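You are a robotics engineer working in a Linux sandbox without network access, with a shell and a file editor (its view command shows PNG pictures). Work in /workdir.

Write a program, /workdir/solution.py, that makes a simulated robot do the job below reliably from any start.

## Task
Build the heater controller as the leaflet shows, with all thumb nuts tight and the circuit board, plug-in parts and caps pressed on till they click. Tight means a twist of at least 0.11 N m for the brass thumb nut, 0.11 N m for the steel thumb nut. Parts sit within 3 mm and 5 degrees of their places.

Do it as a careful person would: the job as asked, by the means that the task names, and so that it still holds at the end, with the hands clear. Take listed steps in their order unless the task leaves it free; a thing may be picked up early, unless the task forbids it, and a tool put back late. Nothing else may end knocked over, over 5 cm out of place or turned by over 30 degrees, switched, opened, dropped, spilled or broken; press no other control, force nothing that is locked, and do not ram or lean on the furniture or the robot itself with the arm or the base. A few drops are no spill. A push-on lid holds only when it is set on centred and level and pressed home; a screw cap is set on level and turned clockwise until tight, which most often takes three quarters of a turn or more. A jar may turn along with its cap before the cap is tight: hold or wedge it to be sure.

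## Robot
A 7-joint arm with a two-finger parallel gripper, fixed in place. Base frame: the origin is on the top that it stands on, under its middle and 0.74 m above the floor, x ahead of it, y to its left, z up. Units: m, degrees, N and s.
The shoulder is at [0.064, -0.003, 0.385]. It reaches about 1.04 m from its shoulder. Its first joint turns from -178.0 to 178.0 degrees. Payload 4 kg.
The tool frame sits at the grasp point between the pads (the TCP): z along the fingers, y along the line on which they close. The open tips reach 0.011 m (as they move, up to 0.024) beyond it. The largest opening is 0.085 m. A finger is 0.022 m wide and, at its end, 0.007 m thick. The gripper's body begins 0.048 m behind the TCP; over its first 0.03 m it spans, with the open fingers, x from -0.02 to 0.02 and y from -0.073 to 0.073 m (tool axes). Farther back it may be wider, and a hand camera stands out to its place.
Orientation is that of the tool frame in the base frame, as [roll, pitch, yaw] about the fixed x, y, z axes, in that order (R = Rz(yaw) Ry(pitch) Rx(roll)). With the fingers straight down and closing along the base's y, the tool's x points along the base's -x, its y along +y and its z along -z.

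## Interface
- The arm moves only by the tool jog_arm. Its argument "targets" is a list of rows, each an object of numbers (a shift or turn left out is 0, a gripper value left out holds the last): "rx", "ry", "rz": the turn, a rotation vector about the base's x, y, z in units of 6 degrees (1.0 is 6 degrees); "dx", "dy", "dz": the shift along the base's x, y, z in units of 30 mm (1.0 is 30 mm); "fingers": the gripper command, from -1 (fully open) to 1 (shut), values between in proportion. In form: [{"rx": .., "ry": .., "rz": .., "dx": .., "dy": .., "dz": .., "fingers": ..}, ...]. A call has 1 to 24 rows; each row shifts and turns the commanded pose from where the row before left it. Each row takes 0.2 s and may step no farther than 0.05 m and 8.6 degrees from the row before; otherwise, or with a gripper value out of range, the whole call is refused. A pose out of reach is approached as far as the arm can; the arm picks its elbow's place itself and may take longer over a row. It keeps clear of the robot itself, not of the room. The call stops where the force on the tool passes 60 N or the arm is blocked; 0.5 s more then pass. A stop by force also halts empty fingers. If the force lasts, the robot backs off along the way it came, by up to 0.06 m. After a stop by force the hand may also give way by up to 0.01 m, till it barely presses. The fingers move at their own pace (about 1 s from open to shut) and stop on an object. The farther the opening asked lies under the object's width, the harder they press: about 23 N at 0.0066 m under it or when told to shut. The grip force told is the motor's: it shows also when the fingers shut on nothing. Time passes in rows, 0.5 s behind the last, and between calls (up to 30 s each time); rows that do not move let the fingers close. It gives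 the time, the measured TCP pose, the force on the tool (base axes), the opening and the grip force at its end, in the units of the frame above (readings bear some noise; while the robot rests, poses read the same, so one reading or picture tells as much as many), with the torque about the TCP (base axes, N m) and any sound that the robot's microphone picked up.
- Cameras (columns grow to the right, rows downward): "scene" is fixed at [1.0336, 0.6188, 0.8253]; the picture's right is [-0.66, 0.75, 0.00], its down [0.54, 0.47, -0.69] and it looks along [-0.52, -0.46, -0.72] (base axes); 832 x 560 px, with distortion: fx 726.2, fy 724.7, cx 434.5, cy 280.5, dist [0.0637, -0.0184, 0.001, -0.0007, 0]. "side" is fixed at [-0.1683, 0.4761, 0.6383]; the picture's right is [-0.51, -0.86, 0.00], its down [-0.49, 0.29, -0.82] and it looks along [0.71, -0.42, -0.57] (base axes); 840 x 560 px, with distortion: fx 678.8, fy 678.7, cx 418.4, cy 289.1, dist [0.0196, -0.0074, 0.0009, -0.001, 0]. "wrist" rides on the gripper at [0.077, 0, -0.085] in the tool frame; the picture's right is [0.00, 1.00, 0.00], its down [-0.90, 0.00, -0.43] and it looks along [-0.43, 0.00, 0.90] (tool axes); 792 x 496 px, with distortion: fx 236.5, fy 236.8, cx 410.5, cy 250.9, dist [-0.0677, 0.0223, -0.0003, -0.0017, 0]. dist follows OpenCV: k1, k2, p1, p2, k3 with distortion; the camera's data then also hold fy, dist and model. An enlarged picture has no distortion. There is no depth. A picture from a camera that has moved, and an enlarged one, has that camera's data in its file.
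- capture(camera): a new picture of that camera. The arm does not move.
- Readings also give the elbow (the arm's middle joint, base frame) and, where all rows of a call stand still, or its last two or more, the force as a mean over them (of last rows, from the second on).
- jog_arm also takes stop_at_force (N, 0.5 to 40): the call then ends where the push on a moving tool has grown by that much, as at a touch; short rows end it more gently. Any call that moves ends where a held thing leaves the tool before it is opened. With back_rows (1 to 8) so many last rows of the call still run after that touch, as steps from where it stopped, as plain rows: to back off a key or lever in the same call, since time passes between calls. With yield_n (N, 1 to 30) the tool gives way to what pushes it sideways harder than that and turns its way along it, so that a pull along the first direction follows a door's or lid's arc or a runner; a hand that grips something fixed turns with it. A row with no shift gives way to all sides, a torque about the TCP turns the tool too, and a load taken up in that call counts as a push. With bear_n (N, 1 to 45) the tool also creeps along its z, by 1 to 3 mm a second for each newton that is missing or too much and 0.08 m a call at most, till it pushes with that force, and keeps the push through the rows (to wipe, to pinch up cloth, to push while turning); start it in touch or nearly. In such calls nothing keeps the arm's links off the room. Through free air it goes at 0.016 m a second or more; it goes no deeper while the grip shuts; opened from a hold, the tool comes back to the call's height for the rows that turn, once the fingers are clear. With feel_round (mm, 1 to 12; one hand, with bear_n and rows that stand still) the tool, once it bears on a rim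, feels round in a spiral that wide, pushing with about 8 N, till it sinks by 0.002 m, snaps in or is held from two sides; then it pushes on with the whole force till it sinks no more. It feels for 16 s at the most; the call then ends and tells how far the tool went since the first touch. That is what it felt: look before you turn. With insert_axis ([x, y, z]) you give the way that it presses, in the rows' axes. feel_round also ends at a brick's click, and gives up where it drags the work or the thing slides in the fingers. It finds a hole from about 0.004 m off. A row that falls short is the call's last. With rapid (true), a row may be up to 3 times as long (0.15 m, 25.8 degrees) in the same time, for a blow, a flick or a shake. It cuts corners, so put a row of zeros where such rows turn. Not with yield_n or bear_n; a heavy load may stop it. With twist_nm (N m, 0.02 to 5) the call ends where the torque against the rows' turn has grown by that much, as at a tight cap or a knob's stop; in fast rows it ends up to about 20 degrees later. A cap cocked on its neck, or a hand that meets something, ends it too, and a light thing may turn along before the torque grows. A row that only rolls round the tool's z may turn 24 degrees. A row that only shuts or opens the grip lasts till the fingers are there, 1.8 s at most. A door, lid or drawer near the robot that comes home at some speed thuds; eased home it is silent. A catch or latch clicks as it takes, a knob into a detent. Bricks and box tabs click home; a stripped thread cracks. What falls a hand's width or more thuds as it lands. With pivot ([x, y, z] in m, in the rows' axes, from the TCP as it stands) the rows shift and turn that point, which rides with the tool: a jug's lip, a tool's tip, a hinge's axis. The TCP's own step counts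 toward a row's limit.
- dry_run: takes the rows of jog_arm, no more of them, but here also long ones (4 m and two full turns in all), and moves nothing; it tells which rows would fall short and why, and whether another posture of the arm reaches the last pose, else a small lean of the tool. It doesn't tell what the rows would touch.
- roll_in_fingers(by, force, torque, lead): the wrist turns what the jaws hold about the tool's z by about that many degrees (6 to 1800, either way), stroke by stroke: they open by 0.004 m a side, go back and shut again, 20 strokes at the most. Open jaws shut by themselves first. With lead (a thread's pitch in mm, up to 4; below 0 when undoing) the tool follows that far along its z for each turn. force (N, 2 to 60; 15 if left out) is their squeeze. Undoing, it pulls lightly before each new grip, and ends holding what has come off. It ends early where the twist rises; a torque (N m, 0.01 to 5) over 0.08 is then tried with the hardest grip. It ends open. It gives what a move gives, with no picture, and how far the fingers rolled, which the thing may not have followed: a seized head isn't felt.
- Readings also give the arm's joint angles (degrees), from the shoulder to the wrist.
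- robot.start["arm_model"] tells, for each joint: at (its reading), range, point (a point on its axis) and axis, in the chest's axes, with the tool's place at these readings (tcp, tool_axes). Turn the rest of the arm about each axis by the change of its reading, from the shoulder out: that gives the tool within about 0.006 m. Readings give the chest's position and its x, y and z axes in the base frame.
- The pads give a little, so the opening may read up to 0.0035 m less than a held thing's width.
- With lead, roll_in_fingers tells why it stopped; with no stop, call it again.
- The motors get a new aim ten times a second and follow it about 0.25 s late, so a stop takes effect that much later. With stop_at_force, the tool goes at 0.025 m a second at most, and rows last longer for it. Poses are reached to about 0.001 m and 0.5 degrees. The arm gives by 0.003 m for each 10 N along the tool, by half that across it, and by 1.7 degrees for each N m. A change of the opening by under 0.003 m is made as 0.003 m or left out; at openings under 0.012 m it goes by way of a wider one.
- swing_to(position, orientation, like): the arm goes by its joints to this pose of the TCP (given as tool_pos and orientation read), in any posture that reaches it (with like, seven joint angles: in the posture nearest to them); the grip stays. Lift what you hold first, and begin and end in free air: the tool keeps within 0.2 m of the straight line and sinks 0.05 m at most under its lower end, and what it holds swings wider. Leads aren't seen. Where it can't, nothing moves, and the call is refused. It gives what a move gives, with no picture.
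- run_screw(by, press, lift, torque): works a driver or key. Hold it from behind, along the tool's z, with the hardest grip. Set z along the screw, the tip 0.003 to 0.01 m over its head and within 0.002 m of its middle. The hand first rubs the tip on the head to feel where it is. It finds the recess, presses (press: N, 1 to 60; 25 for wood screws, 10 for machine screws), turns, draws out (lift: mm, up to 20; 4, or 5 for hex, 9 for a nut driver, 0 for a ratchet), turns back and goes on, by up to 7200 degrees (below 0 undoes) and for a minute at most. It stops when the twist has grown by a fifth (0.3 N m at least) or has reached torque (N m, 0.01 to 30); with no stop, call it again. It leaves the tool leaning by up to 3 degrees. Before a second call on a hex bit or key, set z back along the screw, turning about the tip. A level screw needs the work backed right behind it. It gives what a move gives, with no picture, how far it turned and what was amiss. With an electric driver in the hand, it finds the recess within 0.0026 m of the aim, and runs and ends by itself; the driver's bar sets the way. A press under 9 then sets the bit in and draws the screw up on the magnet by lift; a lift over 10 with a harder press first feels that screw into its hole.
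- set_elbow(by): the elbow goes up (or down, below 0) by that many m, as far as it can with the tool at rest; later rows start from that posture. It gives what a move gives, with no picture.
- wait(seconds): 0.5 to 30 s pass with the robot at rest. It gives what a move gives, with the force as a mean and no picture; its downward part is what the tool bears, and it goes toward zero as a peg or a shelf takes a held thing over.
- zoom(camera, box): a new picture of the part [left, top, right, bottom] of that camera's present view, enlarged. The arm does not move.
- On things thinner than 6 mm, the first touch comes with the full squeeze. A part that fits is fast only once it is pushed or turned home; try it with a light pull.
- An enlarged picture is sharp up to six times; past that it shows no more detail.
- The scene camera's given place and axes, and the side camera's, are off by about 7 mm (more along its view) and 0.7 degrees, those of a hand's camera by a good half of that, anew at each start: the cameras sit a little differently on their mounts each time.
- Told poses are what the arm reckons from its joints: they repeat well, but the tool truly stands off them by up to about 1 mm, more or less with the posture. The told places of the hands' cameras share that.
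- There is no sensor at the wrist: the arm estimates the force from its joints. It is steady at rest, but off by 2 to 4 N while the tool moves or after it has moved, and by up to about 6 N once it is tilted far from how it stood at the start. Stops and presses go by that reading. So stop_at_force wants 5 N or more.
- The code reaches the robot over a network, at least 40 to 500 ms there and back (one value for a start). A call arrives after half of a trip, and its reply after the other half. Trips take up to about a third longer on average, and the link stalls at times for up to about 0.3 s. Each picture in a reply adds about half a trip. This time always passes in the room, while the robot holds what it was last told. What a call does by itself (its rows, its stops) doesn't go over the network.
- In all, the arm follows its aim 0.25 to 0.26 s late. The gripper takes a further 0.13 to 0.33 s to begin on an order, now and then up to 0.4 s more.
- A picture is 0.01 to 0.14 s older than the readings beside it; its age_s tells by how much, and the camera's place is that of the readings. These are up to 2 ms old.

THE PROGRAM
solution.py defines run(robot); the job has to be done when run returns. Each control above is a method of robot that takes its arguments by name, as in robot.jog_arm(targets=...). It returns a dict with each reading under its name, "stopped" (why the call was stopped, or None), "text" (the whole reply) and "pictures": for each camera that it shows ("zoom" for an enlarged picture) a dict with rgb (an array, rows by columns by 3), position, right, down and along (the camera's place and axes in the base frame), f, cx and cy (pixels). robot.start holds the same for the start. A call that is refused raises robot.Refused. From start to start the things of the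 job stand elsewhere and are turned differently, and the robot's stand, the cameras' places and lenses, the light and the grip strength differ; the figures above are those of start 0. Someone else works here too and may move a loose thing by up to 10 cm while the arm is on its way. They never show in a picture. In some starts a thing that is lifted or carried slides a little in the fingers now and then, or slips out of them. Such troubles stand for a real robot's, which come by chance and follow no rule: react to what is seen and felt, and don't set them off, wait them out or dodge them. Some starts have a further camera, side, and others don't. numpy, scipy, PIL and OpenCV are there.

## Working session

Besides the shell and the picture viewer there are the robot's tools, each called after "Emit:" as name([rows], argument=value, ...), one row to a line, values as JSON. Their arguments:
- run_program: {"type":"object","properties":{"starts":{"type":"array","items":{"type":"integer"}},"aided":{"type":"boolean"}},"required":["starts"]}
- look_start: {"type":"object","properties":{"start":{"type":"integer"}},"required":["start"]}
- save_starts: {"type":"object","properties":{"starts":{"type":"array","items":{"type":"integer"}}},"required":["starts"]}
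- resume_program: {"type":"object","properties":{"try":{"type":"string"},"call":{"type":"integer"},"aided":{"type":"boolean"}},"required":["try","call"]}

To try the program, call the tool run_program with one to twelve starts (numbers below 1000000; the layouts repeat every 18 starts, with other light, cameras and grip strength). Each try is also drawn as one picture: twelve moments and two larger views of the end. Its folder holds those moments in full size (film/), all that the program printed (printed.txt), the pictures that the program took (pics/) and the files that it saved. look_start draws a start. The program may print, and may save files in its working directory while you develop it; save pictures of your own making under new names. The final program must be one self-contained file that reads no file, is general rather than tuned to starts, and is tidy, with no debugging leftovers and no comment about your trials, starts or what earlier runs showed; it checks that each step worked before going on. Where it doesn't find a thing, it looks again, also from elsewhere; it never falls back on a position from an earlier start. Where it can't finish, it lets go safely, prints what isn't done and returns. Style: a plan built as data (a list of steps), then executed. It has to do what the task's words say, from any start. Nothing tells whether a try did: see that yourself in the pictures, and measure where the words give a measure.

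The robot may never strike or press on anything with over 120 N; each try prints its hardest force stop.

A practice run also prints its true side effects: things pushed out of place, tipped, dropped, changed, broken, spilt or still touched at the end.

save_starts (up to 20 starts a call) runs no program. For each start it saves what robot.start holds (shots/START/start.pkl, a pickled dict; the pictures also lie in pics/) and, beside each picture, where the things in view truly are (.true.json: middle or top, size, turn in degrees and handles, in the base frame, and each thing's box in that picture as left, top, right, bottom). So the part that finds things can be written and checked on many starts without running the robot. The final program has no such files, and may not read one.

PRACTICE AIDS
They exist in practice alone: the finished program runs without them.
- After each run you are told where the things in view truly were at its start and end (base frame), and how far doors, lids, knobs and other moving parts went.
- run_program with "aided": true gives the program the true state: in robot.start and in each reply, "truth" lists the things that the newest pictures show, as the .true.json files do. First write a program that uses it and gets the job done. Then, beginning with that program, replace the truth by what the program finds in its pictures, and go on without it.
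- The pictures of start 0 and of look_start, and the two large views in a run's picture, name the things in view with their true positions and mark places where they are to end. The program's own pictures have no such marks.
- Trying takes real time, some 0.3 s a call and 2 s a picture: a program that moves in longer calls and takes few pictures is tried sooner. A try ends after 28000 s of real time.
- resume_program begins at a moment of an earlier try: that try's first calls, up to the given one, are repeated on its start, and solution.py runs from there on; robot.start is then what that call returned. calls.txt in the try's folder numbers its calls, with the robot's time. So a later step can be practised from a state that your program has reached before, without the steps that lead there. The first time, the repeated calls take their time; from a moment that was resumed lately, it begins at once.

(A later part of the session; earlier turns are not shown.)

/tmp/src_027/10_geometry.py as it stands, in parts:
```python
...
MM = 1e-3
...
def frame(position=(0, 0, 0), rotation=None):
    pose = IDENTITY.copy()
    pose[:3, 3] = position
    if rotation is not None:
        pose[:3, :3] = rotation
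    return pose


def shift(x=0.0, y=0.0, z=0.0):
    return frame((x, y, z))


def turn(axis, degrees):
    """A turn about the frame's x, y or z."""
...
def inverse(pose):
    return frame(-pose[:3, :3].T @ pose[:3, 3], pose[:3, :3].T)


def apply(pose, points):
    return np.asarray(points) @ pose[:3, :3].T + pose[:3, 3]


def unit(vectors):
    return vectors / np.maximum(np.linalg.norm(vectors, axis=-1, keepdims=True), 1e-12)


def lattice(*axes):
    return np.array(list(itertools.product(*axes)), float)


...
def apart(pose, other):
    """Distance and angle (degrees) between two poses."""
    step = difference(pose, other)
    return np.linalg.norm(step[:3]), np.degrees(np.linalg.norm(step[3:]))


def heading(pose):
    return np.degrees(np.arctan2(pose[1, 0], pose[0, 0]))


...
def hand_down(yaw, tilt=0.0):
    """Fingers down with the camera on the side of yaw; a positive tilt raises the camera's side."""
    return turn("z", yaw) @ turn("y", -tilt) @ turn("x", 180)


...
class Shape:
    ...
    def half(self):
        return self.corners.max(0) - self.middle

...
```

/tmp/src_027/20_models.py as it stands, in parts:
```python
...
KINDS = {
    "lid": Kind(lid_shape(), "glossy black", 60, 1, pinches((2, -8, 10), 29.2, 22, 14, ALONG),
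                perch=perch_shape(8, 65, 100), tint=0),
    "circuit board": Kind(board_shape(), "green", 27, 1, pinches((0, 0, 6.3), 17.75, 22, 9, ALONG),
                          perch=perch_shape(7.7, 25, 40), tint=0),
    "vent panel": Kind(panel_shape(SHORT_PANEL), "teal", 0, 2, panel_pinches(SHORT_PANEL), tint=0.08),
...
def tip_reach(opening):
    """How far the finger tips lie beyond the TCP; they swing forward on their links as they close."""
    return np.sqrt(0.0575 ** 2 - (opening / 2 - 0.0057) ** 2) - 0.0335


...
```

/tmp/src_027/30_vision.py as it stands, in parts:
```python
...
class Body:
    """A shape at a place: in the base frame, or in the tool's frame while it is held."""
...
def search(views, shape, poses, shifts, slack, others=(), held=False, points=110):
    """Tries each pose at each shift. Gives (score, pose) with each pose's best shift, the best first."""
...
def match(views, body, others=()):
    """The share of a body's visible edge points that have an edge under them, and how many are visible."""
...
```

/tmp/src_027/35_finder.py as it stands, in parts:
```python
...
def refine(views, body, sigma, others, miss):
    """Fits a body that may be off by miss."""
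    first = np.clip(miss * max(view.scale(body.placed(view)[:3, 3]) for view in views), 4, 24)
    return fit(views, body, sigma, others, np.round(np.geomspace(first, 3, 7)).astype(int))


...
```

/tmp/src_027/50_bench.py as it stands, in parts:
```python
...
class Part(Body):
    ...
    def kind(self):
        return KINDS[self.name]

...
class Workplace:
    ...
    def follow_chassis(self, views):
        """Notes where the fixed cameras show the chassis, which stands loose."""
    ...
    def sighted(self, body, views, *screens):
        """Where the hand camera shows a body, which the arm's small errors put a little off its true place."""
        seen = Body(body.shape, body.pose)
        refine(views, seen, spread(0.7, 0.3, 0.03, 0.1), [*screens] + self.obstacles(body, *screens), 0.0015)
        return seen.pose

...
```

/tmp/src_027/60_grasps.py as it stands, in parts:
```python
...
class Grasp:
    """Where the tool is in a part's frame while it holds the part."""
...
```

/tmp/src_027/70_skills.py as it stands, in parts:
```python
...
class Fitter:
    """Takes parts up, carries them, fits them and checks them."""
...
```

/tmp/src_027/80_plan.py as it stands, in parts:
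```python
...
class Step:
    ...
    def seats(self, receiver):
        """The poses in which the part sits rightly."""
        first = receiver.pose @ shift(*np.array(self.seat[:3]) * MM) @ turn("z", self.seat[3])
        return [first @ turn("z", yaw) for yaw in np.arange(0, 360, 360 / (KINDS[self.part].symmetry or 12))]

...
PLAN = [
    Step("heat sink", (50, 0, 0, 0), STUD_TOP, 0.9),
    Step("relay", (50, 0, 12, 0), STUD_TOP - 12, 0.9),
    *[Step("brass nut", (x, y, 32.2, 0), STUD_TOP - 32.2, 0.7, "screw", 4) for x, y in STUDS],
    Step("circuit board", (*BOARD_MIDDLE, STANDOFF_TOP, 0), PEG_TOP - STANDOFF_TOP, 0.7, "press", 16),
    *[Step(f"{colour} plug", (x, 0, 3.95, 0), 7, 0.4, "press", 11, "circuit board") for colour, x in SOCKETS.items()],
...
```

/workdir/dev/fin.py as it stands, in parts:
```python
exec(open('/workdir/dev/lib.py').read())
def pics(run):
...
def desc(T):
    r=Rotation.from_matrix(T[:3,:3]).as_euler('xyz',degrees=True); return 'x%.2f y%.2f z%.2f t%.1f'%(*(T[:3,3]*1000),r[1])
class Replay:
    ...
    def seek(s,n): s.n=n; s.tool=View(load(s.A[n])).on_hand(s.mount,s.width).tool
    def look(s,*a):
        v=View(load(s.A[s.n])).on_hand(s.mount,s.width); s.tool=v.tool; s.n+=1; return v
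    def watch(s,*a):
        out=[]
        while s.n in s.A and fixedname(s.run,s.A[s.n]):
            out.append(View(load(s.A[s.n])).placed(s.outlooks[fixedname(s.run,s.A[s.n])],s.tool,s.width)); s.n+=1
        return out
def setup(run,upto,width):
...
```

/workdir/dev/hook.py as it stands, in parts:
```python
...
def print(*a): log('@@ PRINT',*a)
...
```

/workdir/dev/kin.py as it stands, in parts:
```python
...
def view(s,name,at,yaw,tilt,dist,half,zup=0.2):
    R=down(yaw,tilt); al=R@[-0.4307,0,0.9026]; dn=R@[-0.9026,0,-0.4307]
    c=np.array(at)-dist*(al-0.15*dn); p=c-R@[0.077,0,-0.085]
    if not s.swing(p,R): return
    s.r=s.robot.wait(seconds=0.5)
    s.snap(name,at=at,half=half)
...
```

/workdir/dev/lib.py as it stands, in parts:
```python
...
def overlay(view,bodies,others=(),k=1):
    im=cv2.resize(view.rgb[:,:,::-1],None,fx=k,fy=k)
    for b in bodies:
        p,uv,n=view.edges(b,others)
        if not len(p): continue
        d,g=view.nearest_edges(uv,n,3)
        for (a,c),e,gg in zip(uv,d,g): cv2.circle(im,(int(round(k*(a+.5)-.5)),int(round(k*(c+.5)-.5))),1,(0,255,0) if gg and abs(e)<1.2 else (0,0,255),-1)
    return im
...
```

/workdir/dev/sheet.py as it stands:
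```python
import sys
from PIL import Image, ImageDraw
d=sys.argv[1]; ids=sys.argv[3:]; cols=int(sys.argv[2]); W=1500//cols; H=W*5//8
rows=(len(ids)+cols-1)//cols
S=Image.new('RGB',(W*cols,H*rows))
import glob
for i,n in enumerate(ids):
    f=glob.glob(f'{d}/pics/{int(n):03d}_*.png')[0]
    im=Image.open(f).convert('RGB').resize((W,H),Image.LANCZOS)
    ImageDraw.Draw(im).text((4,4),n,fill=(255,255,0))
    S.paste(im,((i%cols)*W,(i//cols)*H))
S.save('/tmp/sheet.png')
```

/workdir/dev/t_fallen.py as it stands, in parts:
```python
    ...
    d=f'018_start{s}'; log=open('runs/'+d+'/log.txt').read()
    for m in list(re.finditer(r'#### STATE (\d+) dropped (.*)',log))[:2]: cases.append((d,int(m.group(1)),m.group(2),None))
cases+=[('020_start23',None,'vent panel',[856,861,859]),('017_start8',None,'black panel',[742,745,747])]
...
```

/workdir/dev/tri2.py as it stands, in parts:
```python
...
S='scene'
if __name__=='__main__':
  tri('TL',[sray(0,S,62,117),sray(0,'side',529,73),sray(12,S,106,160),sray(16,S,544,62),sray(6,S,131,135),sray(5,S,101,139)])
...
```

```bash
cd /workdir; export OMP_NUM_THREADS=1 OPENBLAS_NUM_THREADS=1; for d in runs/02[0-57]_*; do echo -n "$(basename $d):$(ls $d | grep -c '^v') "; done; echo; grep -v "^     " runs/027_start108/log.txt | awk '/begin red plug/{f=1} f&&n++<62' | cut -c1-190; cat dev/t_held*.py 2>/dev/null | head -50; ls dev
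```

```text
020_start18:149 020_start20:455 020_start21:220 020_start22:574 020_start23:507 020_start24:513 020_start29:462 020_start33:423 021_start0:659 021_start1:535 021_start2:494 021_start3:786 021_start4:533 021_start5:544 021_start6:527 021_start7:1228 021_start8:1054 021_start9:521 022_start10:26 022_start11:26 022_start12:26 022_start13:26 022_start14:26 022_start15:26 022_start16:26 022_start17:26 022_start6:26 022_start7:26 022_start8:26 022_start9:26 023_start10:644 023_start11:501 023_start12:432 023_start13:540 023_start14:506 023_start15:612 023_start16:549 023_start17:487 024_start15:313 025_start15:87 027_start108:430 027_start109:495 027_start110:436 027_start111:500 027_start112:427 027_start113:454 027_start114:403 027_start115:462 
#### STATE 290 begin red plug
#291 t=983/949 jog_arm {'n': 1, 'd': [0, 0, 0], 'w': 85.0} -> [-37.9 -0.4 116.6] F=[-0.6, -0.1, -1.0] w=84.7 g=0.1  
#292 t=987/950 swing_to {'err': 0.9} -> [-41.9 -23.5 155.9] F=[1.3, 0.9, -0.2] w=84.7 g=0.1  
#293 t=991/952 swing_to {'err': 2.4} -> [-115.5 -36.4 87.4] F=[2.0, 2.4, 0.9] w=84.7 g=0.0  
#294 zoom wrist
#295 t=994/953 swing_to {'err': 1.3} -> [-87.1 -11.4 130.8] F=[0.1, -0.8, 0.7] w=84.7 g=0.1  
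#296 t=995/954 swing_to {'err': 0.4} -> [-117.1 -1.4 80.6] F=[-0.1, 1.3, 0.5] w=84.7 g=0.0  
#297 zoom wrist
   fit[inspect] red plug 0.90 moved [0.20 0.24 -1.28 | -0.50 1.06 -0.01] at [-136.75 -42.18 0.66 | -21.73 88.48 23.78]
== inspect red plug 7s True 0.90 [-136.75 -42.18 0.66 | -21.73 88.48 23.78] lean 89 or True
== best_grasp red plug 0s cost inf
== best_grasp red plug 3s cost 76.5 tilt 55 w 17.9 open 29.9 gcost 24.3 [-19.58 0.00 33.21 | 180.00 -55.00 0.00]
#298 t=1002/960 jog_arm {'n': 1, 'd': [0, 0, 0], 'w': 29.9} -> [-117.2 -1.4 80.7] F=[-0.2, 1.3, 0.5] w=29.5 g=0.0  
#299 t=1003/960 swing_to {'err': 1.0} -> [-66.8 -2.4 136.5] F=[-0.4, 0.5, -0.3] w=29.5 g=0.0  
#300 t=1005/961 swing_to {'err': 0.9} -> [-97.0 -0.7 97.9] F=[-0.5, -0.8, 1.3] w=29.5 g=0.1  
#301 t=1007/961 jog_arm {'n': 4, 'd': [0.0, 0.0, -40.0]} -> [-96.5 -1.1 58.1] F=[-0.4, 0.4, 1.1] w=29.5 g=0.0  
#302 zoom wrist
   fit[take] body 0.88 moved [0.48 0.19 0.02 | 0.05 0.02 -0.49] at [-136.27 -41.99 0.68 | -19.82 88.48 25.19]
#303 t=1009/963 jog_arm {'n': 3, 'd': [-7.99, -9.33, -19.13]} -> [-104.5 -10.4 38.9] F=[0.3, 2.2, 2.7] w=29.5 g=0.1  
#304 t=1011/963 jog_arm {'stop_at_force': 12, 'n': 5, 'd': [-8.46, -8.74, -18.33]} -> [-113.0 -18.5 20.7] F=[0.5, 2.1, -0.6] w=29.5 g=0.1  
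#305 t=1012/964 jog_arm {'n': 1, 'd': [0, 0, 0], 'w': 0.0} -> [-113.1 -18.6 20.7] F=[0.2, 2.1, -0.2] w=18.0 g=34.2  
== take red plug 6s 
#306 t=1017/967 jog_arm {'stop_at_force': 9, 'n': 19, 'd': [0.0, 0.0, 91.23]} -> [-113.3 -18.6 112.1] F=[1.1, 1.4, -0.9] w=18.0 g=33.5  
#307 zoom wrist
== see_held red plug 1s 0.85 [-17.06 -0.20 34.80 | 179.52 -57.45 0.11]
#308 t=1023/971 swing_to {'err': 2.2} -> [-26.7 82.9 144.6] F=[0.1, -1.6, 1.1] w=18.0 g=34.0  
#309 t=1028/974 swing_to {'err': 2.7} -> [-46.5 174.6 66.6] F=[1.0, 1.4, 1.3] w=18.0 g=34.1  
#310 zoom wrist
== see_held red plug 1s 0.81 [-17.02 -0.34 34.85 | 179.16 -56.83 0.06]
#311 t=1030/975 jog_arm {'n': 2, 'd': [-0.4, -0.22, -19.8]} -> [-46.9 174.7 47.1] F=[-0.3, -0.6, 2.1] w=18.0 g=33.7  
#312 t=1032/976 jog_arm {'stop_at_force': 7, 'n': 7, 'd': [0.0, 0.0, -20.7]} -> [-47.0 174.6 27.3] F=[-1.2, -0.8, 5.8] w=18.0 g=33.6  
#313 t=1034/978 jog_arm {'n': 1, 'd': [0, 0, 0], 'w': 29.9} -> [-47.2 174.7 25.8] F=[-1.0, -0.4, 3.1] w=29.5 g=0.1  
#314 t=1036/978 jog_arm {'n': 4, 'd': [6.19, 37.16, 24.62]} -> [-41.3 211.5 50.5] F=[-2.0, -1.3, 1.4] w=30.0 g=0.0  
== set_down red plug 10s [-50.00 155.00 -6.30 | -0.04 -0.00 -100.10]
#315 t=1038/979 jog_arm {'n': 1, 'd': [0, 0, 0], 'w': 85.0} -> [-41.3 211.9 50.7] F=[-1.9, -1.5, 1.1] w=85.2 g=0.1  
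#316 t=1041/980 swing_to {'err': 1.2} -> [-6.2 214.9 104.1] F=[-0.8, 0.6, -2.0] w=85.2 g=0.2  
#317 t=1045/981 swing_to {'err': 0.4} -> [-6.2 198.5 118.5] F=[1.8, -0.6, 1.0] w=85.2 g=0.1  
#318 t=1048/982 swing_to {'err': 0.8} -> [-36.1 158.8 90.2] F=[-1.7, 3.3, 1.2] w=85.2 g=0.1  
#319 zoom wrist
#320 t=1056/985 swing_to {'err': 0.7} -> [-59.7 164.1 90.4] F=[0.2, 0.1, 0.5] w=85.2 g=0.1  
#321 zoom wrist
   fit[inspect] red plug 0.83 moved [-0.72 -0.07 0.02 | 0.85 0.34 1.19] at [-50.53 154.88 -6.03 | -0.64 0.81 -98.94]
== inspect red plug 8s True 0.87 [-50.58 154.52 -6.04 | 0.61 0.11 81.94] lean 1 or True
== best_grasp red plug 2s cost 9.3 tilt 0 w 17.9 open 29.9 gcost 7.5 [-0.00 -0.00 34.41 | 180.00 0.00 180.00]
#322 t=1060/990 jog_arm {'n': 1, 'd': [0, 0, 0], 'w': 29.9} -> [-59.6 164.0 90.4] F=[-0.1, 0.0, 0.3] w=30.5 g=0.1  
#323 t=1073/994 swing_to {'err': 3.5} -> [-49.4 154.7 73.6] F=[0.1, -0.9, 0.1] w=30.5 g=0.1  
#324 zoom wrist
   fit[take] body 0.91 moved [-0.73 0.15 -0.03 | -0.07 -0.07 -0.37] at [-51.31 154.67 -6.07 | 0.53 0.16 81.57]
#325 t=1075/995 jog_arm {'n': 3, 'd': [-1.03, 0.2, -23.03]} -> [-50.2 154.8 50.2] F=[0.1, -0.1, 2.0] w=30.5 g=0.0  
#326 t=1077/996 jog_arm {'stop_at_force': 12, 'n': 5, 'd': [-0.2, -0.03, -22.0]} -> [-50.1 154.6 28.2] F=[-0.5, 0.3, 1.3] w=30.5 g=0.1  
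#327 t=1078/996 jog_arm {'n': 1, 'd': [0, 0, 0], 'w': 0.0} -> [-50.2 154.6 28.4] F=[-0.6, 0.4, 1.6] w=18.0 g=34.2  
== take red plug 8s 
#328 t=1083/999 jog_arm {'stop_at_force': 9, 'n': 19, 'd': [0.0, 0.0, 91.19]} -> [-50.9 154.7 119.7] F=[1.1, 1.5, 0.0] w=18.0 g=33.6  
#329 zoom wrist
== see_held red plug 1s 0.81 [0.11 0.00 34.41 | 179.85 0.05 179.83]
#330 t=1088/1002 swing_to {'err': 1.4} -> [16.2 76.3 173.5] F=[-0.8, 1.7, 1.2] w=18.0 g=34.0  
#331 t=1092/1005 swing_to {'err': 1.5} -> [1.4 -20.7 95.3] F=[-1.7, 2.5, 1.2] w=18.0 g=34.0  
#332 t=1093/1005 jog_arm {'n': 2, 'd': [0.0, 0.0, -20.0]} -> [1.9 -20.4 75.4] F=[-0.1, 0.6, 1.8] w=18.0 g=33.5  
#333 zoom wrist
#334 zoom scene
#335 zoom side
   fit[follow_chassis] body 0.84 moved [0.01 -0.02 -0.00 | 0.00 -0.00 -0.01] at [0.23 -0.55 -0.07 | 0.02 -0.01 -0.21]
import sys; sys.path.insert(0,'/workdir/dev')
from lib import *
import re,warnings; warnings.simplefilter('ignore')
def parse(t):
    v=[float(x) for x in t.replace('|',' ').split()]; return v
def fd(e): return f"[{' '.join('%.2f'%x for x in e[:3]*1e3)} | {' '.join('%.1f'%x for x in np.degrees(e[3:]))}]"
for run in sys.argv[1:]:
    d='runs/'+run; R=runviews(d); L=open(d+'/log.txt').read().split('\n'); n=0
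    for i,l in enumerate(L):
        m=re.match(r'#(\d+) ',l)
        if m: n=int(m.group(1))
        m=re.match(r'   fit\[see_held\] (\w+ ?\w*) ([\d.]+) moved \[(.*)\] at \[(.*)\]',l)
        if m and m.group(1)!='body' and any(x.startswith('== take') for x in L[i+1:i+7]) and n in R:
            name=m.group(1); mv=np.array(parse(m.group(3))); at=parse(m.group(4))
            after=frame(np.array(at[:3])*MM,Rotation.from_euler('xyz',at[3:],degrees=True).as_matrix())
            before=nudged(after,-np.r_[mv[:3]*MM,np.radians(mv[3:])])
            view=loadview(R[n]); shape=KINDS[name].shape; t=time.time()
            firm=np.r_[np.array([1.0, 0.2, 0.15]) * MM, np.radians([0.5, 2.0, 0.5])]
            b=Body(shape,before,True); s0=refine([view],b,firm,[],0.002)
            pivot = shift(z=tip_reach(0.02) - 0.006)
            turned = [pivot @ turn("y", angle) @ inverse(pivot) @ before for angle in range(-40, 41, 2)]
            shifts = lattice(np.arange(-12, 13), [0], np.arange(-14, 15)) * MM
            starts = [b.pose,before] + [pose for _, pose in search([view], shape, turned, shifts, MM, held=True)[:4]]
            bs=[Body(shape,p,True) for p in starts]; sc=[refine([view],x,firm*(2,1,20,2,2,2),[],0.0015) for x in bs]; k=int(np.argmax(sc))
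            print(n,name[:11].ljust(11),f'{s0:.2f}',fd(difference(b.pose,before)[[0,1,2,4]][[0,1,2,3]]),f'| loose0 {sc[0]:.2f}',fd(difference(bs[0].pose,before)[[0,1,2,4]]),f'| best{k} {sc[k]:.2f}',fd(difference(bs[k].pose,before)[[0,1,2,4]]) if k else '')
base.py
base_par.pkl
base_par2.pkl
ev.sh
fin.py
grid.py
hook.py
kin.py
lg.sh
lib.py
m0.png
m12.png
m6.png
m_base.py
m_base2.py
m_caps.py
m_parts.py
m_small.py
meas.py
mont.py
ob0.png
ob1.png
ob10.png
ob2.png
ob3.png
ob4.png
ob5.png
ob6.png
ob7.png
ob8.png
ob9.png
ocgr0.png
ocgr1.png
ocgr2.png
ocgr3.png
ocgr4.png
ocgr5.png
ocn0.png
ocn1.png
ocn2.png
ocn3.png
ocn4.png
ocn5.png
oco0.png
oco1.png
oco2.png
oco3.png
oco4.png
of0.png
of1.png
of18_0.png
of2.png
of3.png
of40_0.png
of60_0.png
of85_0.png
og0.png
og1.png
og2.png
og3.png
og4.png
og5.png
oh0.png
oh1.png
oh2.png
ol0.png
ol1.png
ol2.png
ol3.png
op0.png
op1.png
op2.png
op3.png
oq0.png
oq1.png
oq2.png
oq3.png
oq4.png
or0.png
or1.png
or2.png
os0.png
os1.png
os2.png
ov.py
r104.py
resume.py
sheet.py
show.py
sum.sh
surv0.pkl
surv1.pkl
surv10.pkl
surv11.pkl
surv13.pkl
surv2.pkl
surv3.pkl
surv4.pkl
surv8.pkl
surv9.pkl
t.png
t1.py
t2.png
t_cap.py
t_chassis.py
t_corr.py
t_dbg.py
t_fallen.py
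t_find.py
t_ghost.py
t_held.py
t_plan.py
t_plug118.py
t_replan.py
t_route.py
t_route2.py
t_steel.py
t_survey.py
t_vent.py
tri.py
tri2.py
truth.py
x_a.py
x_b.py
x_cap.py
x_caps.py
x_drop.py
x_none.py
x_noside.py
x_some.py
x_survey.py
x_sw.py
```

```bash
cd /workdir; export OMP_NUM_THREADS=1 OPENBLAS_NUM_THREADS=1; cat > dev/heldseq.py <<'E'
exec(open('/workdir/dev/lib.py').read())
import re,warnings; warnings.simplefilter('ignore')
def P(t):
    v=[float(x) for x in t.replace('|',' ').split()]; return frame(np.array(v[:3])*MM,Rotation.from_euler('xyz',v[3:],degrees=True).as_matrix())
def D(t):
    v=np.array([float(x) for x in t.replace('|',' ').split()]); return np.r_[v[:3]*MM,np.radians(v[3:])]
def sequences(run):
    out=[]; cur=None; n=0; zooms=[]; grasps=[]; state=None; seen=None; ch=None; touched=False
    for l in open(f'/workdir/runs/{run}/log.txt'):
        if m:=re.match(r'#(\d+) (.*)',l):
            n=int(m[1])
            if m[2].startswith('zoom'): zooms.append((n,m[2].split()[1]))
            else:
                zooms=[]
                if "'stop_at_force': 7" in l: touched=True
                if "'w': 0.0" in l: grip=np.array([float(x) for x in re.search(r'-> \[(.*?)\]',l)[1].split()])*MM
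        elif m:=re.match(r'#### STATE (\d+)',l): state=int(m[1]); grasps=[]; ch=None
        elif m:=re.match(r'== best_grasp .* gcost \S+ \[(.*)\]',l): grasps.append(P(m[1]))
        elif m:=re.match(r'   fit\[take\] .* at \[(.*)\]',l): at=P(m[1])
        elif m:=re.match(r'   fit\[follow_chassis\] .* at \[(.*)\]',l): ch=P(m[1])
        elif m:=re.match(r'   fit\[sighted\] .* moved \[(.*)\] at \[(.*)\]',l): seen=(P(m[2]),D(m[1]))
        elif m:=re.match(r'== take (\w+ ?[a-z]*) \d+s',l):
            cur=dict(run=run,name=m[1].strip(),state=state,at=at,grip=grip,grasps=list(grasps),ev=[]); out.append(cur); touched=False
        elif (m:=re.match(r'== see_held .* \d+s (\S+) \[(.*)\]',l)) and cur and zooms:
            ov=[k for k,c in zooms if c!='wrist']
            cur['ev'].append(dict(n=zooms[-1][0],ov=ov,seen=seen,ch=ch,pose=P(m[2]),score=float(m[1]),touched=touched))
    return [s for s in out if s['ev']]
def foot(name,pose):
    c=KINDS[name].shape.corners; low=c[c[:,2]<c[:,2].min()+1e-6]; return apply(pose,low)
def jitter(name,poses):
    F=[foot(name,p) for p in poses]
    return [np.linalg.norm((a-b)[:,:2],axis=1).max()*1000 for a,b in zip(F,F[1:])]
def group(n): return n.split()[-1]
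if __name__=='__main__':
    import collections
    S=collections.defaultdict(list)
    for d in sorted(glob.glob('/workdir/runs/02[137]_*')):
        for s in sequences(os.path.basename(d)):
            ev=[e for e in s['ev'] if e['ov'] and not e['touched']]
            if len(ev)>1:
                j=jitter(s['name'],[e['pose'] for e in ev]); y=max(abs(e['pose'][1,3]-s['ev'][0]['pose'][1,3]) for e in ev)*1000
                S[group(s['name'])].append((max(j),y,len(ev),s['run'],ev[0]['n']))
    for k,v in S.items():
        a=np.array([x[:3] for x in v]); print(k,len(v),'jitter 50/90/max',np.round(np.percentile(a[:,0],[50,90,100]),2),'y',np.round(np.percentile(a[:,1],[50,90,100]),2),'steps',np.round(a[:,2].mean(),1))
        print('    ',[(round(x[0],1),x[3][:3]+x[3][9:],x[4]) for x in sorted(v,reverse=True)[:6]])
E
python3 dev/heldseq.py
```

```text
sink 26 jitter 50/90/max [0.23 0.46 0.74] y [0.11 0.22 0.39] steps 2.3
     [(np.float64(0.7), '02313', 63), (np.float64(0.6), '0217', 67), (np.float64(0.5), '02312', 65), (np.float64(0.4), '0215', 63), (np.float64(0.4), '027110', 94), (np.float64(0.4), '02314', 64)]
relay 26 jitter 50/90/max [0.15 0.3  4.53] y [0.04 0.09 0.11] steps 2.2
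     [(np.float64(4.5), '02316', 142), (np.float64(0.4), '027109', 98), (np.float64(0.3), '02313', 122), (np.float64(0.3), '027111', 100), (np.float64(0.3), '027110', 130), (np.float64(0.2), '0214', 99)]
nut 98 jitter 50/90/max [0.12 0.32 0.87] y [0.04 0.09 0.15] steps 2.4
     [(np.float64(0.9), '02317', 418), (np.float64(0.7), '027114', 140), (np.float64(0.7), '027112', 895), (np.float64(0.6), '02315', 168), (np.float64(0.5), '02316', 1170), (np.float64(0.4), '0211', 1072)]
board 25 jitter 50/90/max [0.21 0.64 0.86] y [0.07 0.14 0.2 ] steps 2.6
     [(np.float64(0.9), '027108', 270), (np.float64(0.7), '0210', 292), (np.float64(0.7), '0211', 262), (np.float64(0.5), '0214', 315), (np.float64(0.5), '027111', 233), (np.float64(0.4), '02316', 288)]
plug 100 jitter 50/90/max [0.22 0.54 1.26] y [0.2  0.33 0.48] steps 3.8
     [(np.float64(1.3), '027108', 529), (np.float64(1.1), '02313', 555), (np.float64(1.0), '02312', 620), (np.float64(0.9), '02315', 492), (np.float64(0.8), '027109', 538), (np.float64(0.8), '0211', 499)]
panel 99 jitter 50/90/max [0.28 0.56 1.26] y [0.18 0.39 0.7 ] steps 4.2
     [(np.float64(1.3), '02310', 1293), (np.float64(1.1), '02316', 780), (np.float64(0.8), '02317', 770), (np.float64(0.7), '027113', 736), (np.float64(0.7), '0215', 978), (np.float64(0.6), '0211', 755)]
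lid 24 jitter 50/90/max [0.18 0.37 0.46] y [0.13 0.3  0.35] steps 3.2
     [(np.float64(0.5), '02317', 977), (np.float64(0.4), '027111', 812), (np.float64(0.4), '0211', 961), (np.float64(0.4), '02313', 1109), (np.float64(0.3), '027115', 792), (np.float64(0.2), '027108', 775)]
cap 47 jitter 50/90/max [0.1  0.25 0.52] y [0.03 0.06 0.13] steps 2.7
     [(np.float64(0.5), '02314', 1257), (np.float64(0.4), '027115', 983), (np.float64(0.3), '0218', 2190), (np.float64(0.3), '0212', 1158), (np.float64(0.3), '02316', 1290), (np.float64(0.2), '027114', 940)]
```

```bash
cd /workdir; export OMP_NUM_THREADS=1 OPENBLAS_NUM_THREADS=1; cat > dev/heldvar.py <<'E'
def variant(occl=False,sy=0.2,sy_big=0.2):
    def see_held(self, part, overviews=(), leeway=0.5 * MM):
        hand, before = self.hand, part.pose
        firm=np.r_[np.array([1.0, sy if part.kind.is_small else sy_big, 0.3]) * MM, np.radians([0.5, 2.0, 0.5])]
        sight = unit(part.middle - hand.mount[:3, 3])
        if part.kind.is_small:
            overviews = [view for view in overviews if sight @ unit(-apply(inverse(hand.tool), view.eye)) < 0.9]
        views = [hand.look(apply(hand.tool, part.corners), 0.012), *overviews]
        others=self.place.riders if occl and overviews else []
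        score = refine(views, part, firm, others, 0.002)
        pivot = shift(z=tip_reach(hand.width) - 0.007)
        swung = [pivot @ turn("y", angle) @ inverse(pivot) @ before for angle in np.r_[-40:-10:2, -10:10, 10:41:2]]
        slides = np.arange(-10, 16, 0.25)[:, None] * MM * unit(-hand.tool[2, :3] * (1, 0, 1))
        slides = np.vstack([slides, lattice(np.arange(-8, 8.1, 0.8), [0], np.arange(-8, 12, 0.8)) * MM])
        found = search(views, part.shape, swung, slides, 0.5 * MM, held=True)[:4]
        bodies = [Body(part.shape, pose, held=True) for _, pose in found]
        scores = [refine(views, body, firm / 2, others, 0.001) for body in bodies]
        if not overviews:
            scores = [each - 15 * abs((body.middle - part.middle) @ sight) for each, body in zip(scores, bodies)]
        if max(scores) > score + (0.06 if apart(part.pose, before)[0] < leeway else 0.0):
            score, part.pose = max(scores), bodies[int(np.argmax(scores))].pose
        if match(views[:1], part)[0] < 0.3:
            part.pose = before
            return False
        part.score, self.grasp.pose = max(score, 0.5), inverse(part.pose)
        return True
    return see_held
E
cat > dev/t_plug118.py <<'E'
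exec(open('/workdir/dev/fin.py').read()); exec(open('/workdir/dev/heldvar.py').read())
run='028_start118'
def d2(T):
    r=Rotation.from_matrix((T@turn('x',180))[:3,:3]).as_euler('xyz',degrees=True); return '[%.1f %.2f %.1f|%.1f %.1f %.2f]'%(*(T[:3,3]*1000),*r)
cases=[(7,0.0172,shift(-2.0*MM,0,30.3*MM)@hand_down(0,0),588,(592,597,602,607,612)),(7,0.0172,shift(-2.0*MM,0,30.3*MM)@hand_down(0,0),704,(708,713,718,723,728))]
for name,kw in (('base',{}),('occl',dict(occl=True)),('sy',dict(sy=0.05)),('both',dict(occl=True,sy=0.05))):
  Fitter.see_held=variant(**kw)
  for k,w,g,first,seq in cases:
    hand,place,f=setup(run,k,w); ch=hand.ch; part=place.parts[k]; step=PLAN[k]; board=next((o for o in place.parts if o.name==step.onto),place.chassis)
    part.pose,part.held=inverse(g),True; f.grasp=Grasp(g,w)
    hand.seek(first); f.see_held(part,leeway=1.3*MM); out=[d2(f.grasp.pose)]
    views=[]
    for count,n in enumerate(seq):
        hand.seek(n); views.append(hand.look()); ov=hand.watch()
        if count==0: place.follow_chassis(ov)
        seen=place.sighted(board,views,part)
        for v in ov: v.camera=seen@inverse(board.pose)@v.camera
        f.see_held(part,ov); out.append(d2(f.grasp.pose)+'%.2f'%part.score)
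    print(name,*out)
E
python3 dev/t_plug118.py
```

```text
base [-2.1 0.19 30.4|-0.3 -0.0 -0.45] [-1.8 0.36 30.5|-0.6 0.3 -0.83]0.83 [-1.6 0.43 30.7|-0.7 0.3 -0.92]0.66 [-0.9 0.71 30.9|-1.0 2.8 -0.91]0.60 [6.7 1.07 33.4|-1.4 16.7 -1.16]0.55 [-2.2 1.03 30.1|-1.2 -0.1 -0.74]0.78
base [-2.2 0.14 30.3|-0.2 0.5 -0.35] [-2.7 0.17 29.5|-0.3 0.7 -0.39]0.84 [-2.4 0.21 29.8|-0.4 1.5 -0.45]0.63 [-2.8 0.94 29.5|-1.0 0.0 -0.26]0.84 [-2.7 0.99 29.6|-0.9 0.2 -0.26]0.60 [-2.1 1.54 29.9|-1.3 2.8 -0.25]0.86
occl [-2.1 0.19 30.4|-0.3 -0.0 -0.45] [-1.8 0.36 30.5|-0.6 0.3 -0.83]0.83 [-1.6 0.43 30.7|-0.7 0.3 -0.92]0.68 [-0.9 0.72 31.0|-1.0 3.0 -0.94]0.76 [6.8 1.03 34.2|-1.3 14.8 -1.17]0.71 [-2.4 1.05 29.9|-1.3 -0.4 -0.77]0.81
occl [-2.2 0.14 30.3|-0.2 0.5 -0.35] [-2.7 0.17 29.5|-0.3 0.7 -0.39]0.84 [-2.4 0.21 29.8|-0.4 1.5 -0.44]0.81 [-2.8 0.26 29.5|-0.4 -0.0 -0.58]0.80 [-2.9 0.29 29.6|-0.4 -0.6 -0.55]0.70 [-2.7 0.31 29.7|-0.5 -0.1 -0.60]0.85
sy [-2.1 0.19 30.4|-0.3 -0.0 -0.45] [-1.8 0.35 30.5|-0.6 0.3 -0.83]0.83 [-1.6 0.41 30.7|-0.7 0.3 -0.92]0.66 [-2.0 0.43 30.5|-0.7 -0.3 -0.93]0.59 [-2.5 0.46 30.2|-0.8 -2.0 -1.02]0.51 [-2.4 0.43 30.0|-0.7 -0.4 -1.02]0.73
sy [-2.2 0.14 30.3|-0.2 0.5 -0.35] [-2.7 0.16 29.5|-0.3 0.7 -0.39]0.84 [-2.4 0.20 29.8|-0.4 1.5 -0.45]0.63 [-2.8 0.25 29.5|-0.4 -0.0 -0.58]0.80 [-2.7 0.25 29.6|-0.4 0.2 -0.59]0.60 [-2.9 0.27 29.6|-0.5 -0.4 -0.61]0.82
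both [-2.1 0.19 30.4|-0.3 -0.0 -0.45] [-1.8 0.35 30.5|-0.6 0.3 -0.83]0.83 [-1.6 0.41 30.7|-0.7 0.3 -0.92]0.68 [-2.0 0.43 30.5|-0.8 -0.3 -0.93]0.74 [-2.2 0.45 30.3|-0.8 -0.5 -1.02]0.59 [-2.3 0.42 30.0|-0.7 -0.3 -1.02]0.73
both [-2.2 0.14 30.3|-0.2 0.5 -0.35] [-2.7 0.16 29.5|-0.3 0.7 -0.39]0.84 [-2.4 0.22 29.8|-0.4 1.5 -0.48]0.81 [-2.8 0.26 29.5|-0.4 0.0 -0.59]0.80 [-2.9 0.25 29.6|-0.4 -0.6 -0.57]0.70 [-2.9 0.29 29.6|-0.5 -0.3 -0.64]0.80
```

```bash
cd /workdir; export OMP_NUM_THREADS=1 OPENBLAS_NUM_THREADS=1; cat > dev/t_panel118.py <<'E'
exec(open('/workdir/dev/fin.py').read()); exec(open('/workdir/dev/heldvar.py').read())
run='028_start118'
def d2(T):
    r=Rotation.from_matrix((T@turn('x',180))[:3,:3]).as_euler('xyz',degrees=True); return '[%.1f %.2f %.1f|%.1f %.1f %.2f]'%(*(T[:3,3]*1000),*r)
cases=[(10,0.003,971,(974,979,984,989)),(10,0.003,1029,(1033,1038,1043)),(12,0.003,1118,(1121,1126,1131,1136,1141))]
ims=[]
for k,w,first,seq in cases:
  for name,kw in (('base',{}),('occl',dict(occl=True))):
    Fitter.see_held=variant(**kw)
    hand,place,f=setup(run,k,w); ch=hand.ch; part=place.parts[k]; step=PLAN[k]; board=place.chassis
    hand.seek(seq[0]); seats=step.seats(board)
    g=min((inverse(shift(z=(step.entry+22)*MM)@s)@hand.tool for s in seats),key=lambda g:abs(heading(g)))
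    part.pose,part.held=inverse(g),True; f.grasp=Grasp(g,w)
    out=[d2(g)]; g=frame(g[:3,3]*(1,0,1),hand_down(180*round(heading(g)/180),np.degrees(np.arcsin(g[2,0])))[:3,:3]); part.pose=inverse(g)
    hand.seek(first); f.see_held(part,leeway=1.3*MM); out+=[d2(f.grasp.pose)]
    views=[]
    for count,n in enumerate(seq):
        hand.seek(n); views.append(hand.look()); ov=hand.watch()
        if count==0: place.follow_chassis(ov); out.append('\n   ch'+desc(inverse(ch)@place.chassis.pose)+'%.2f'%heading(inverse(ch)@place.chassis.pose))
        seen=place.sighted(board,views,part)
        for v in ov: v.camera=seen@inverse(board.pose)@v.camera
        f.see_held(part,ov); 
        s=min(step.seats(Body(None,seen)),key=lambda s:apart(s,hand.tool@part.pose)[1]); ends=apply(inverse(s)@hand.tool@part.pose,np.array([[-1,0,0],[1,0,0]])*part.shape.half[0])*1000
        out.append('\n   %d '%n+d2(f.grasp.pose)+'%.2f'%part.score+' seen'+desc(inverse(board.pose)@seen)+' %.2f'%heading(inverse(board.pose)@seen)+' ends y %.2f %.2f z %.1f %.1f'%(*ends[:,1],*ends[:,2]))
    print(name,*out)
    if name=='base':
        hand.seek(seq[-1]+3); v=hand.look(); ims.append(overlay(v,[part,Body(board.shape,seen)],[part],k=2)[:700,400:1200])
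cv2.imwrite('/tmp/sheet.png',np.hstack(ims))
E
python3 dev/t_panel118.py
```

```text
Traceback (most recent call last):
  File "/workdir/dev/t_panel118.py", line 22, in <module>
    f.see_held(part,ov);
    ~~~~~~~~~~^^^^^^^^^
  File "<string>", line 8, in see_held
  File "<string>", line 58, in look
KeyError: 992
```

View /tmp/sheet.png

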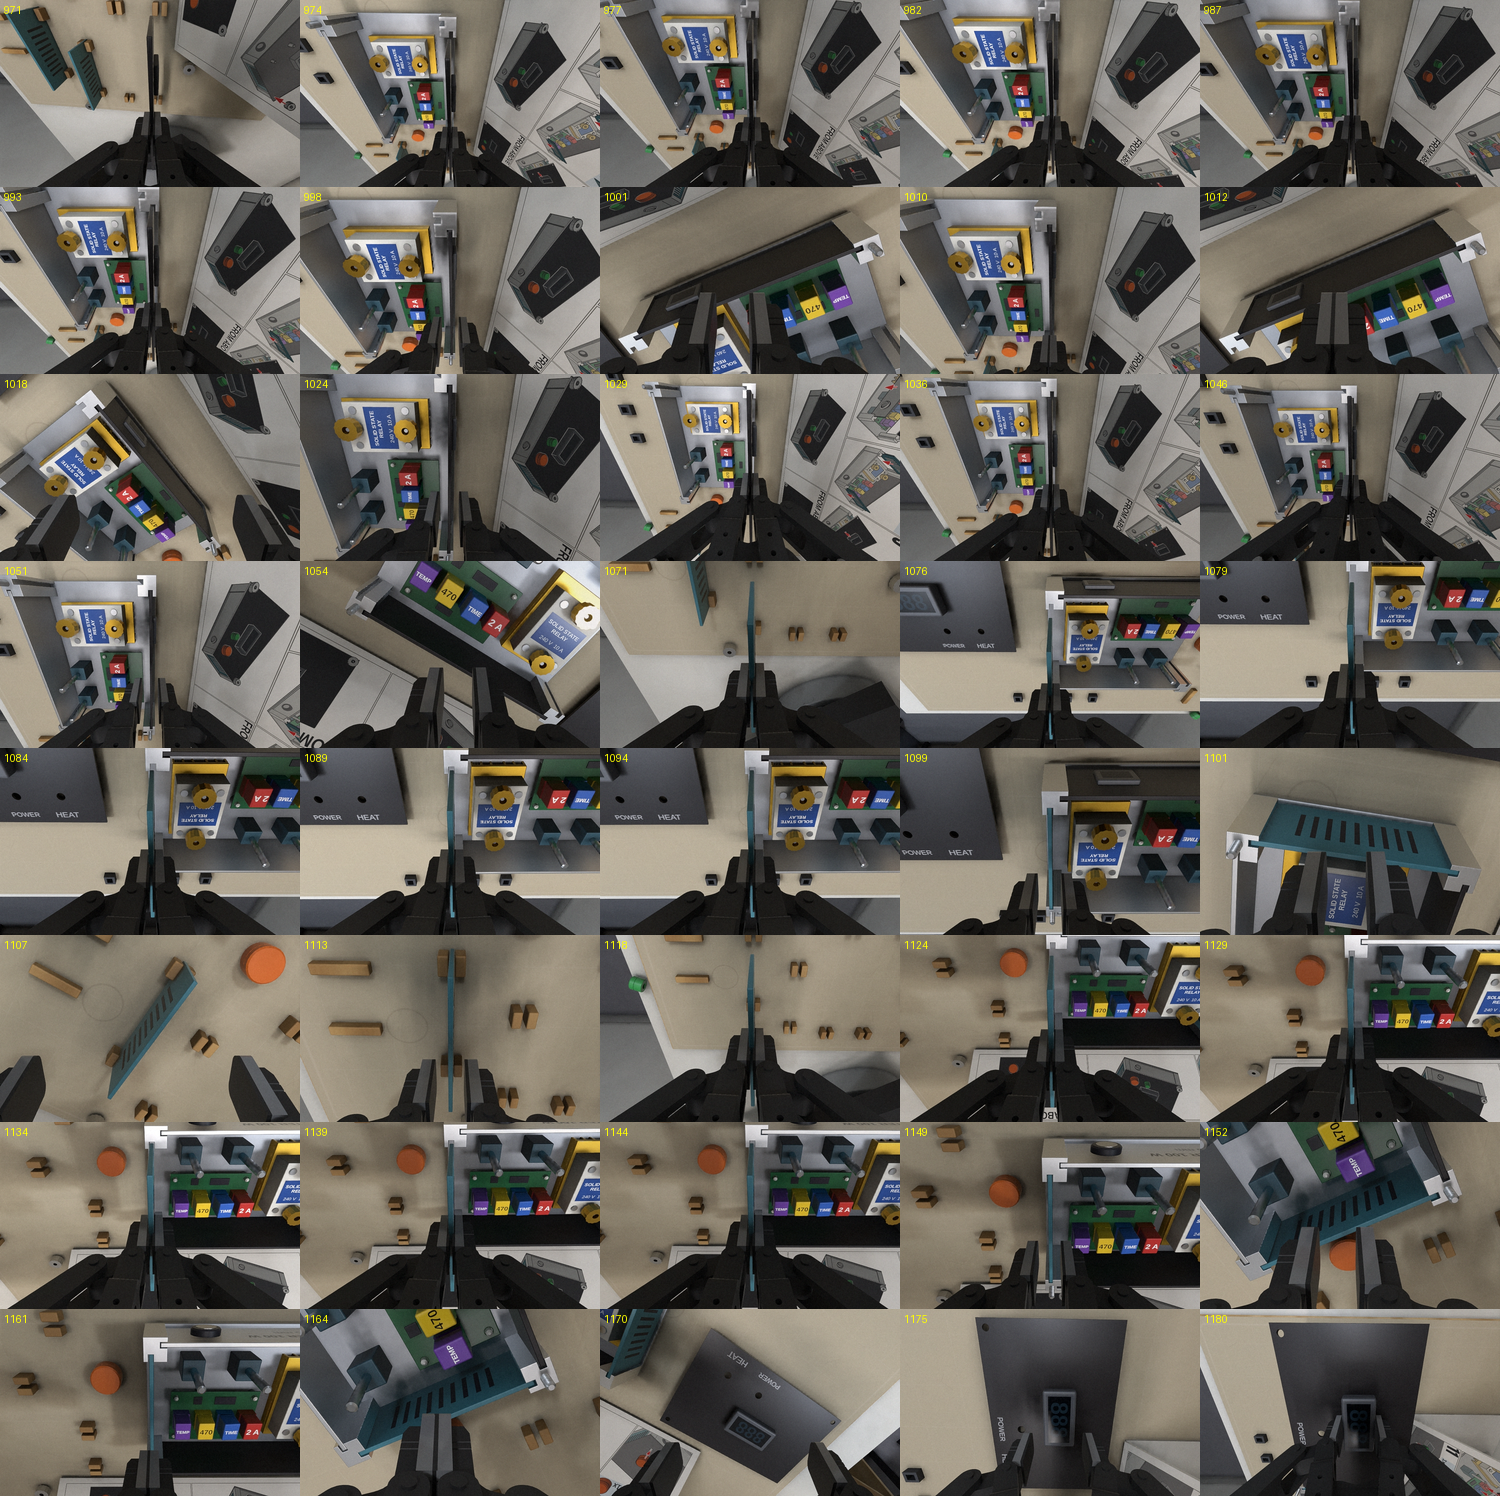

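```bash
cd /workdir; export OMP_NUM_THREADS=1 OPENBLAS_NUM_THREADS=1; python3 - <<'E'
s=open('dev/fin.py').read()
s=s.replace("s.tool=v.tool; s.n+=1; return v","s.tool=v.tool; s.step(); return v").replace("s.tool,s.width)); s.n+=1","s.tool,s.width)); s.step()")
s=s.replace("    def look(s,*a):","    def step(s): s.n=min((k for k in s.A if k>s.n),default=-1)\n    def look(s,*a):")
open('dev/fin.py','w').write(s)
s=open('dev/t_panel118.py').read()
s=s.replace("hand.seek(seq[-1]+3); v=hand.look()","hand.seek(seq[-1]); v=hand.look()")
open('dev/t_panel118.py','w').write(s)
E
python3 dev/t_panel118.py
```

```text
base [-2.3 1.24 49.0|-0.4 16.1 -0.53] [-0.6 0.70 48.7|-0.6 17.1 -0.47] 
   chx-0.09 y0.22 z-0.00 t-0.0-0.03 
   974 [0.5 0.42 50.3|-0.0 15.7 -0.30]0.69 seenx-0.96 y0.05 z0.74 t0.0 -0.05 ends y 0.27 0.16 z 71.0 69.9 
   979 [0.7 0.50 50.0|0.2 15.8 -0.36]0.69 seenx-1.00 y-0.04 z0.97 t0.0 -0.11 ends y -0.03 0.23 z 50.6 49.2 
   984 [0.7 0.83 50.3|0.0 16.0 -0.71]0.72 seenx-0.95 y-0.10 z1.02 t0.0 -0.12 ends y -0.70 0.49 z 50.5 51.6 
   989 [0.8 0.95 50.3|0.1 16.1 -0.78]0.73 seenx-1.00 y-0.11 z1.06 t0.0 -0.13 ends y 0.12 0.17 z 52.6 53.1
occl [-2.3 1.24 49.0|-0.4 16.1 -0.53] [-0.6 0.70 48.7|-0.6 17.1 -0.47] 
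   chx-0.09 y0.22 z-0.00 t-0.0-0.03 
   974 [0.5 0.42 50.3|-0.0 15.7 -0.30]0.69 seenx-0.96 y0.05 z0.74 t0.0 -0.05 ends y 0.27 0.16 z 71.0 69.9 
   979 [0.7 0.47 50.0|0.2 15.8 -0.34]0.71 seenx-1.00 y-0.04 z0.97 t0.0 -0.11 ends y 0.01 0.22 z 50.7 49.2 
   984 [0.7 0.81 50.3|0.0 16.0 -0.69]0.72 seenx-0.95 y-0.10 z1.02 t0.0 -0.12 ends y -0.65 0.49 z 50.5 51.7 
   989 [0.8 0.94 50.3|0.1 16.1 -0.78]0.74 seenx-1.00 y-0.11 z1.06 t0.0 -0.13 ends y 0.15 0.17 z 52.6 53.1
base [-6.3 0.98 50.9|-0.2 5.5 -0.60] [-6.8 0.54 50.9|-0.4 5.2 -0.53] 
   chx-0.07 y0.19 z-0.00 t-0.0-0.02 
   1033 [-3.1 0.53 43.1|-0.4 -0.4 -0.57]0.61 seenx-1.07 y0.10 z0.35 t0.0 -0.05 ends y 0.26 0.37 z 88.3 71.3 
   1038 [-3.1 0.53 43.9|0.0 -0.0 -0.56]0.72 seenx-1.14 y-0.09 z0.39 t0.0 -0.06 ends y 0.06 -0.23 z 52.5 47.3 
   1043 [-3.1 0.68 43.8|0.3 -0.0 -0.65]0.75 seenx-1.20 y-0.12 z0.35 t0.0 -0.07 ends y 0.28 0.27 z 52.8 52.4
occl [-6.3 0.98 50.9|-0.2 5.5 -0.60] [-6.8 0.54 50.9|-0.4 5.2 -0.53] 
   chx-0.07 y0.19 z-0.00 t-0.0-0.02 
   1033 [-3.1 0.53 43.1|-0.4 -0.4 -0.57]0.61 seenx-1.07 y0.10 z0.35 t0.0 -0.05 ends y 0.26 0.37 z 88.3 71.3 
   1038 [-3.1 0.53 43.9|0.0 -0.0 -0.55]0.75 seenx-1.14 y-0.09 z0.39 t0.0 -0.06 ends y 0.06 -0.24 z 52.5 47.3 
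   1043 [-3.1 0.68 43.8|0.3 -0.0 -0.65]0.75 seenx-1.20 y-0.12 z0.35 t0.0 -0.07 ends y 0.30 0.27 z 52.8 52.4
base [0.4 0.38 44.7|-0.2 10.6 -0.53] [0.0 0.74 44.4|-0.6 9.3 -0.48] 
   chx-0.09 y0.17 z-0.01 t0.0-0.00 
   1121 [0.1 0.86 46.0|-0.6 9.9 -0.78]0.66 seenx0.50 y1.29 z-0.30 t0.0 -0.04 ends y 0.01 0.44 z 72.3 71.1 
   1126 [0.1 0.88 46.4|-0.5 9.4 -0.81]0.67 seenx0.64 y1.34 z-0.24 t0.0 -0.03 ends y -0.45 0.04 z 50.7 49.5 
   1131 [-0.1 1.00 46.4|-0.4 9.8 -0.76]0.69 seenx0.66 y1.43 z-0.24 t0.0 -0.01 ends y 0.34 -0.13 z 49.6 51.5 
   1136 [0.1 0.89 46.3|-0.3 9.5 -0.84]0.69 seenx0.61 y1.43 z-0.18 t0.1 -0.01 ends y -0.05 -0.40 z 53.2 52.4 
   1141 [0.1 0.89 46.3|-0.4 9.5 -0.84]0.69 seenx0.61 y1.38 z-0.17 t0.1 -0.02 ends y -0.29 0.27 z 52.7 52.5
occl [0.4 0.38 44.7|-0.2 10.6 -0.53] [0.0 0.74 44.4|-0.6 9.3 -0.48] 
   chx-0.09 y0.17 z-0.01 t0.0-0.00 
   1121 [0.1 0.86 46.0|-0.6 9.9 -0.78]0.66 seenx0.50 y1.29 z-0.30 t0.0 -0.04 ends y 0.01 0.44 z 72.3 71.1 
   1126 [0.1 0.88 46.4|-0.5 9.5 -0.80]0.72 seenx0.64 y1.34 z-0.24 t0.0 -0.03 ends y -0.44 0.05 z 50.6 49.6 
   1131 [-0.1 1.01 46.4|-0.4 9.8 -0.76]0.67 seenx0.66 y1.43 z-0.24 t0.0 -0.01 ends y 0.36 -0.12 z 49.6 51.5 
   1136 [0.1 0.89 46.3|-0.3 9.5 -0.84]0.68 seenx0.61 y1.43 z-0.18 t0.1 -0.01 ends y -0.05 -0.40 z 53.2 52.4 
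   1141 [0.1 0.89 46.3|-0.4 9.5 -0.84]0.69 seenx0.61 y1.38 z-0.17 t0.1 -0.02 ends y -0.29 0.27 z 52.7 52.5
```

```bash
cd /workdir; python3 dev/sheet.py runs/028_start118 2 993 998 1001 1018 1149 1152; awk '$1>=936 && $1<=960' runs/028_start118/calls.txt | tr '\n' ';'
```

```text
936 2142.2 s zoom;937 2142.3 s zoom;938 2143.1 s zoom;939 2147.4 s jog_arm;940 2148.7 s jog_arm;941 2149.9 s jog_arm;942 2151.4 s jog_arm;943 2151.5 s zoom;944 2152.6 s jog_arm;945 2159.1 s swing_to;946 2159.2 s zoom;947 2159.5 s zoom;948 2159.6 s zoom;949 2161.4 s jog_arm;950 2162.7 s jog_arm;951 2169.1 s swing_to;952 2170.3 s jog_arm;953 2172.7 s jog_arm;954 2174.1 s jog_arm;955 2174.2 s zoom;956 2180.8 s swing_to;957 2180.9 s zoom;958 2181.1 s zoom;959 2181.2 s zoom;960 2183.0 s jog_arm;
```

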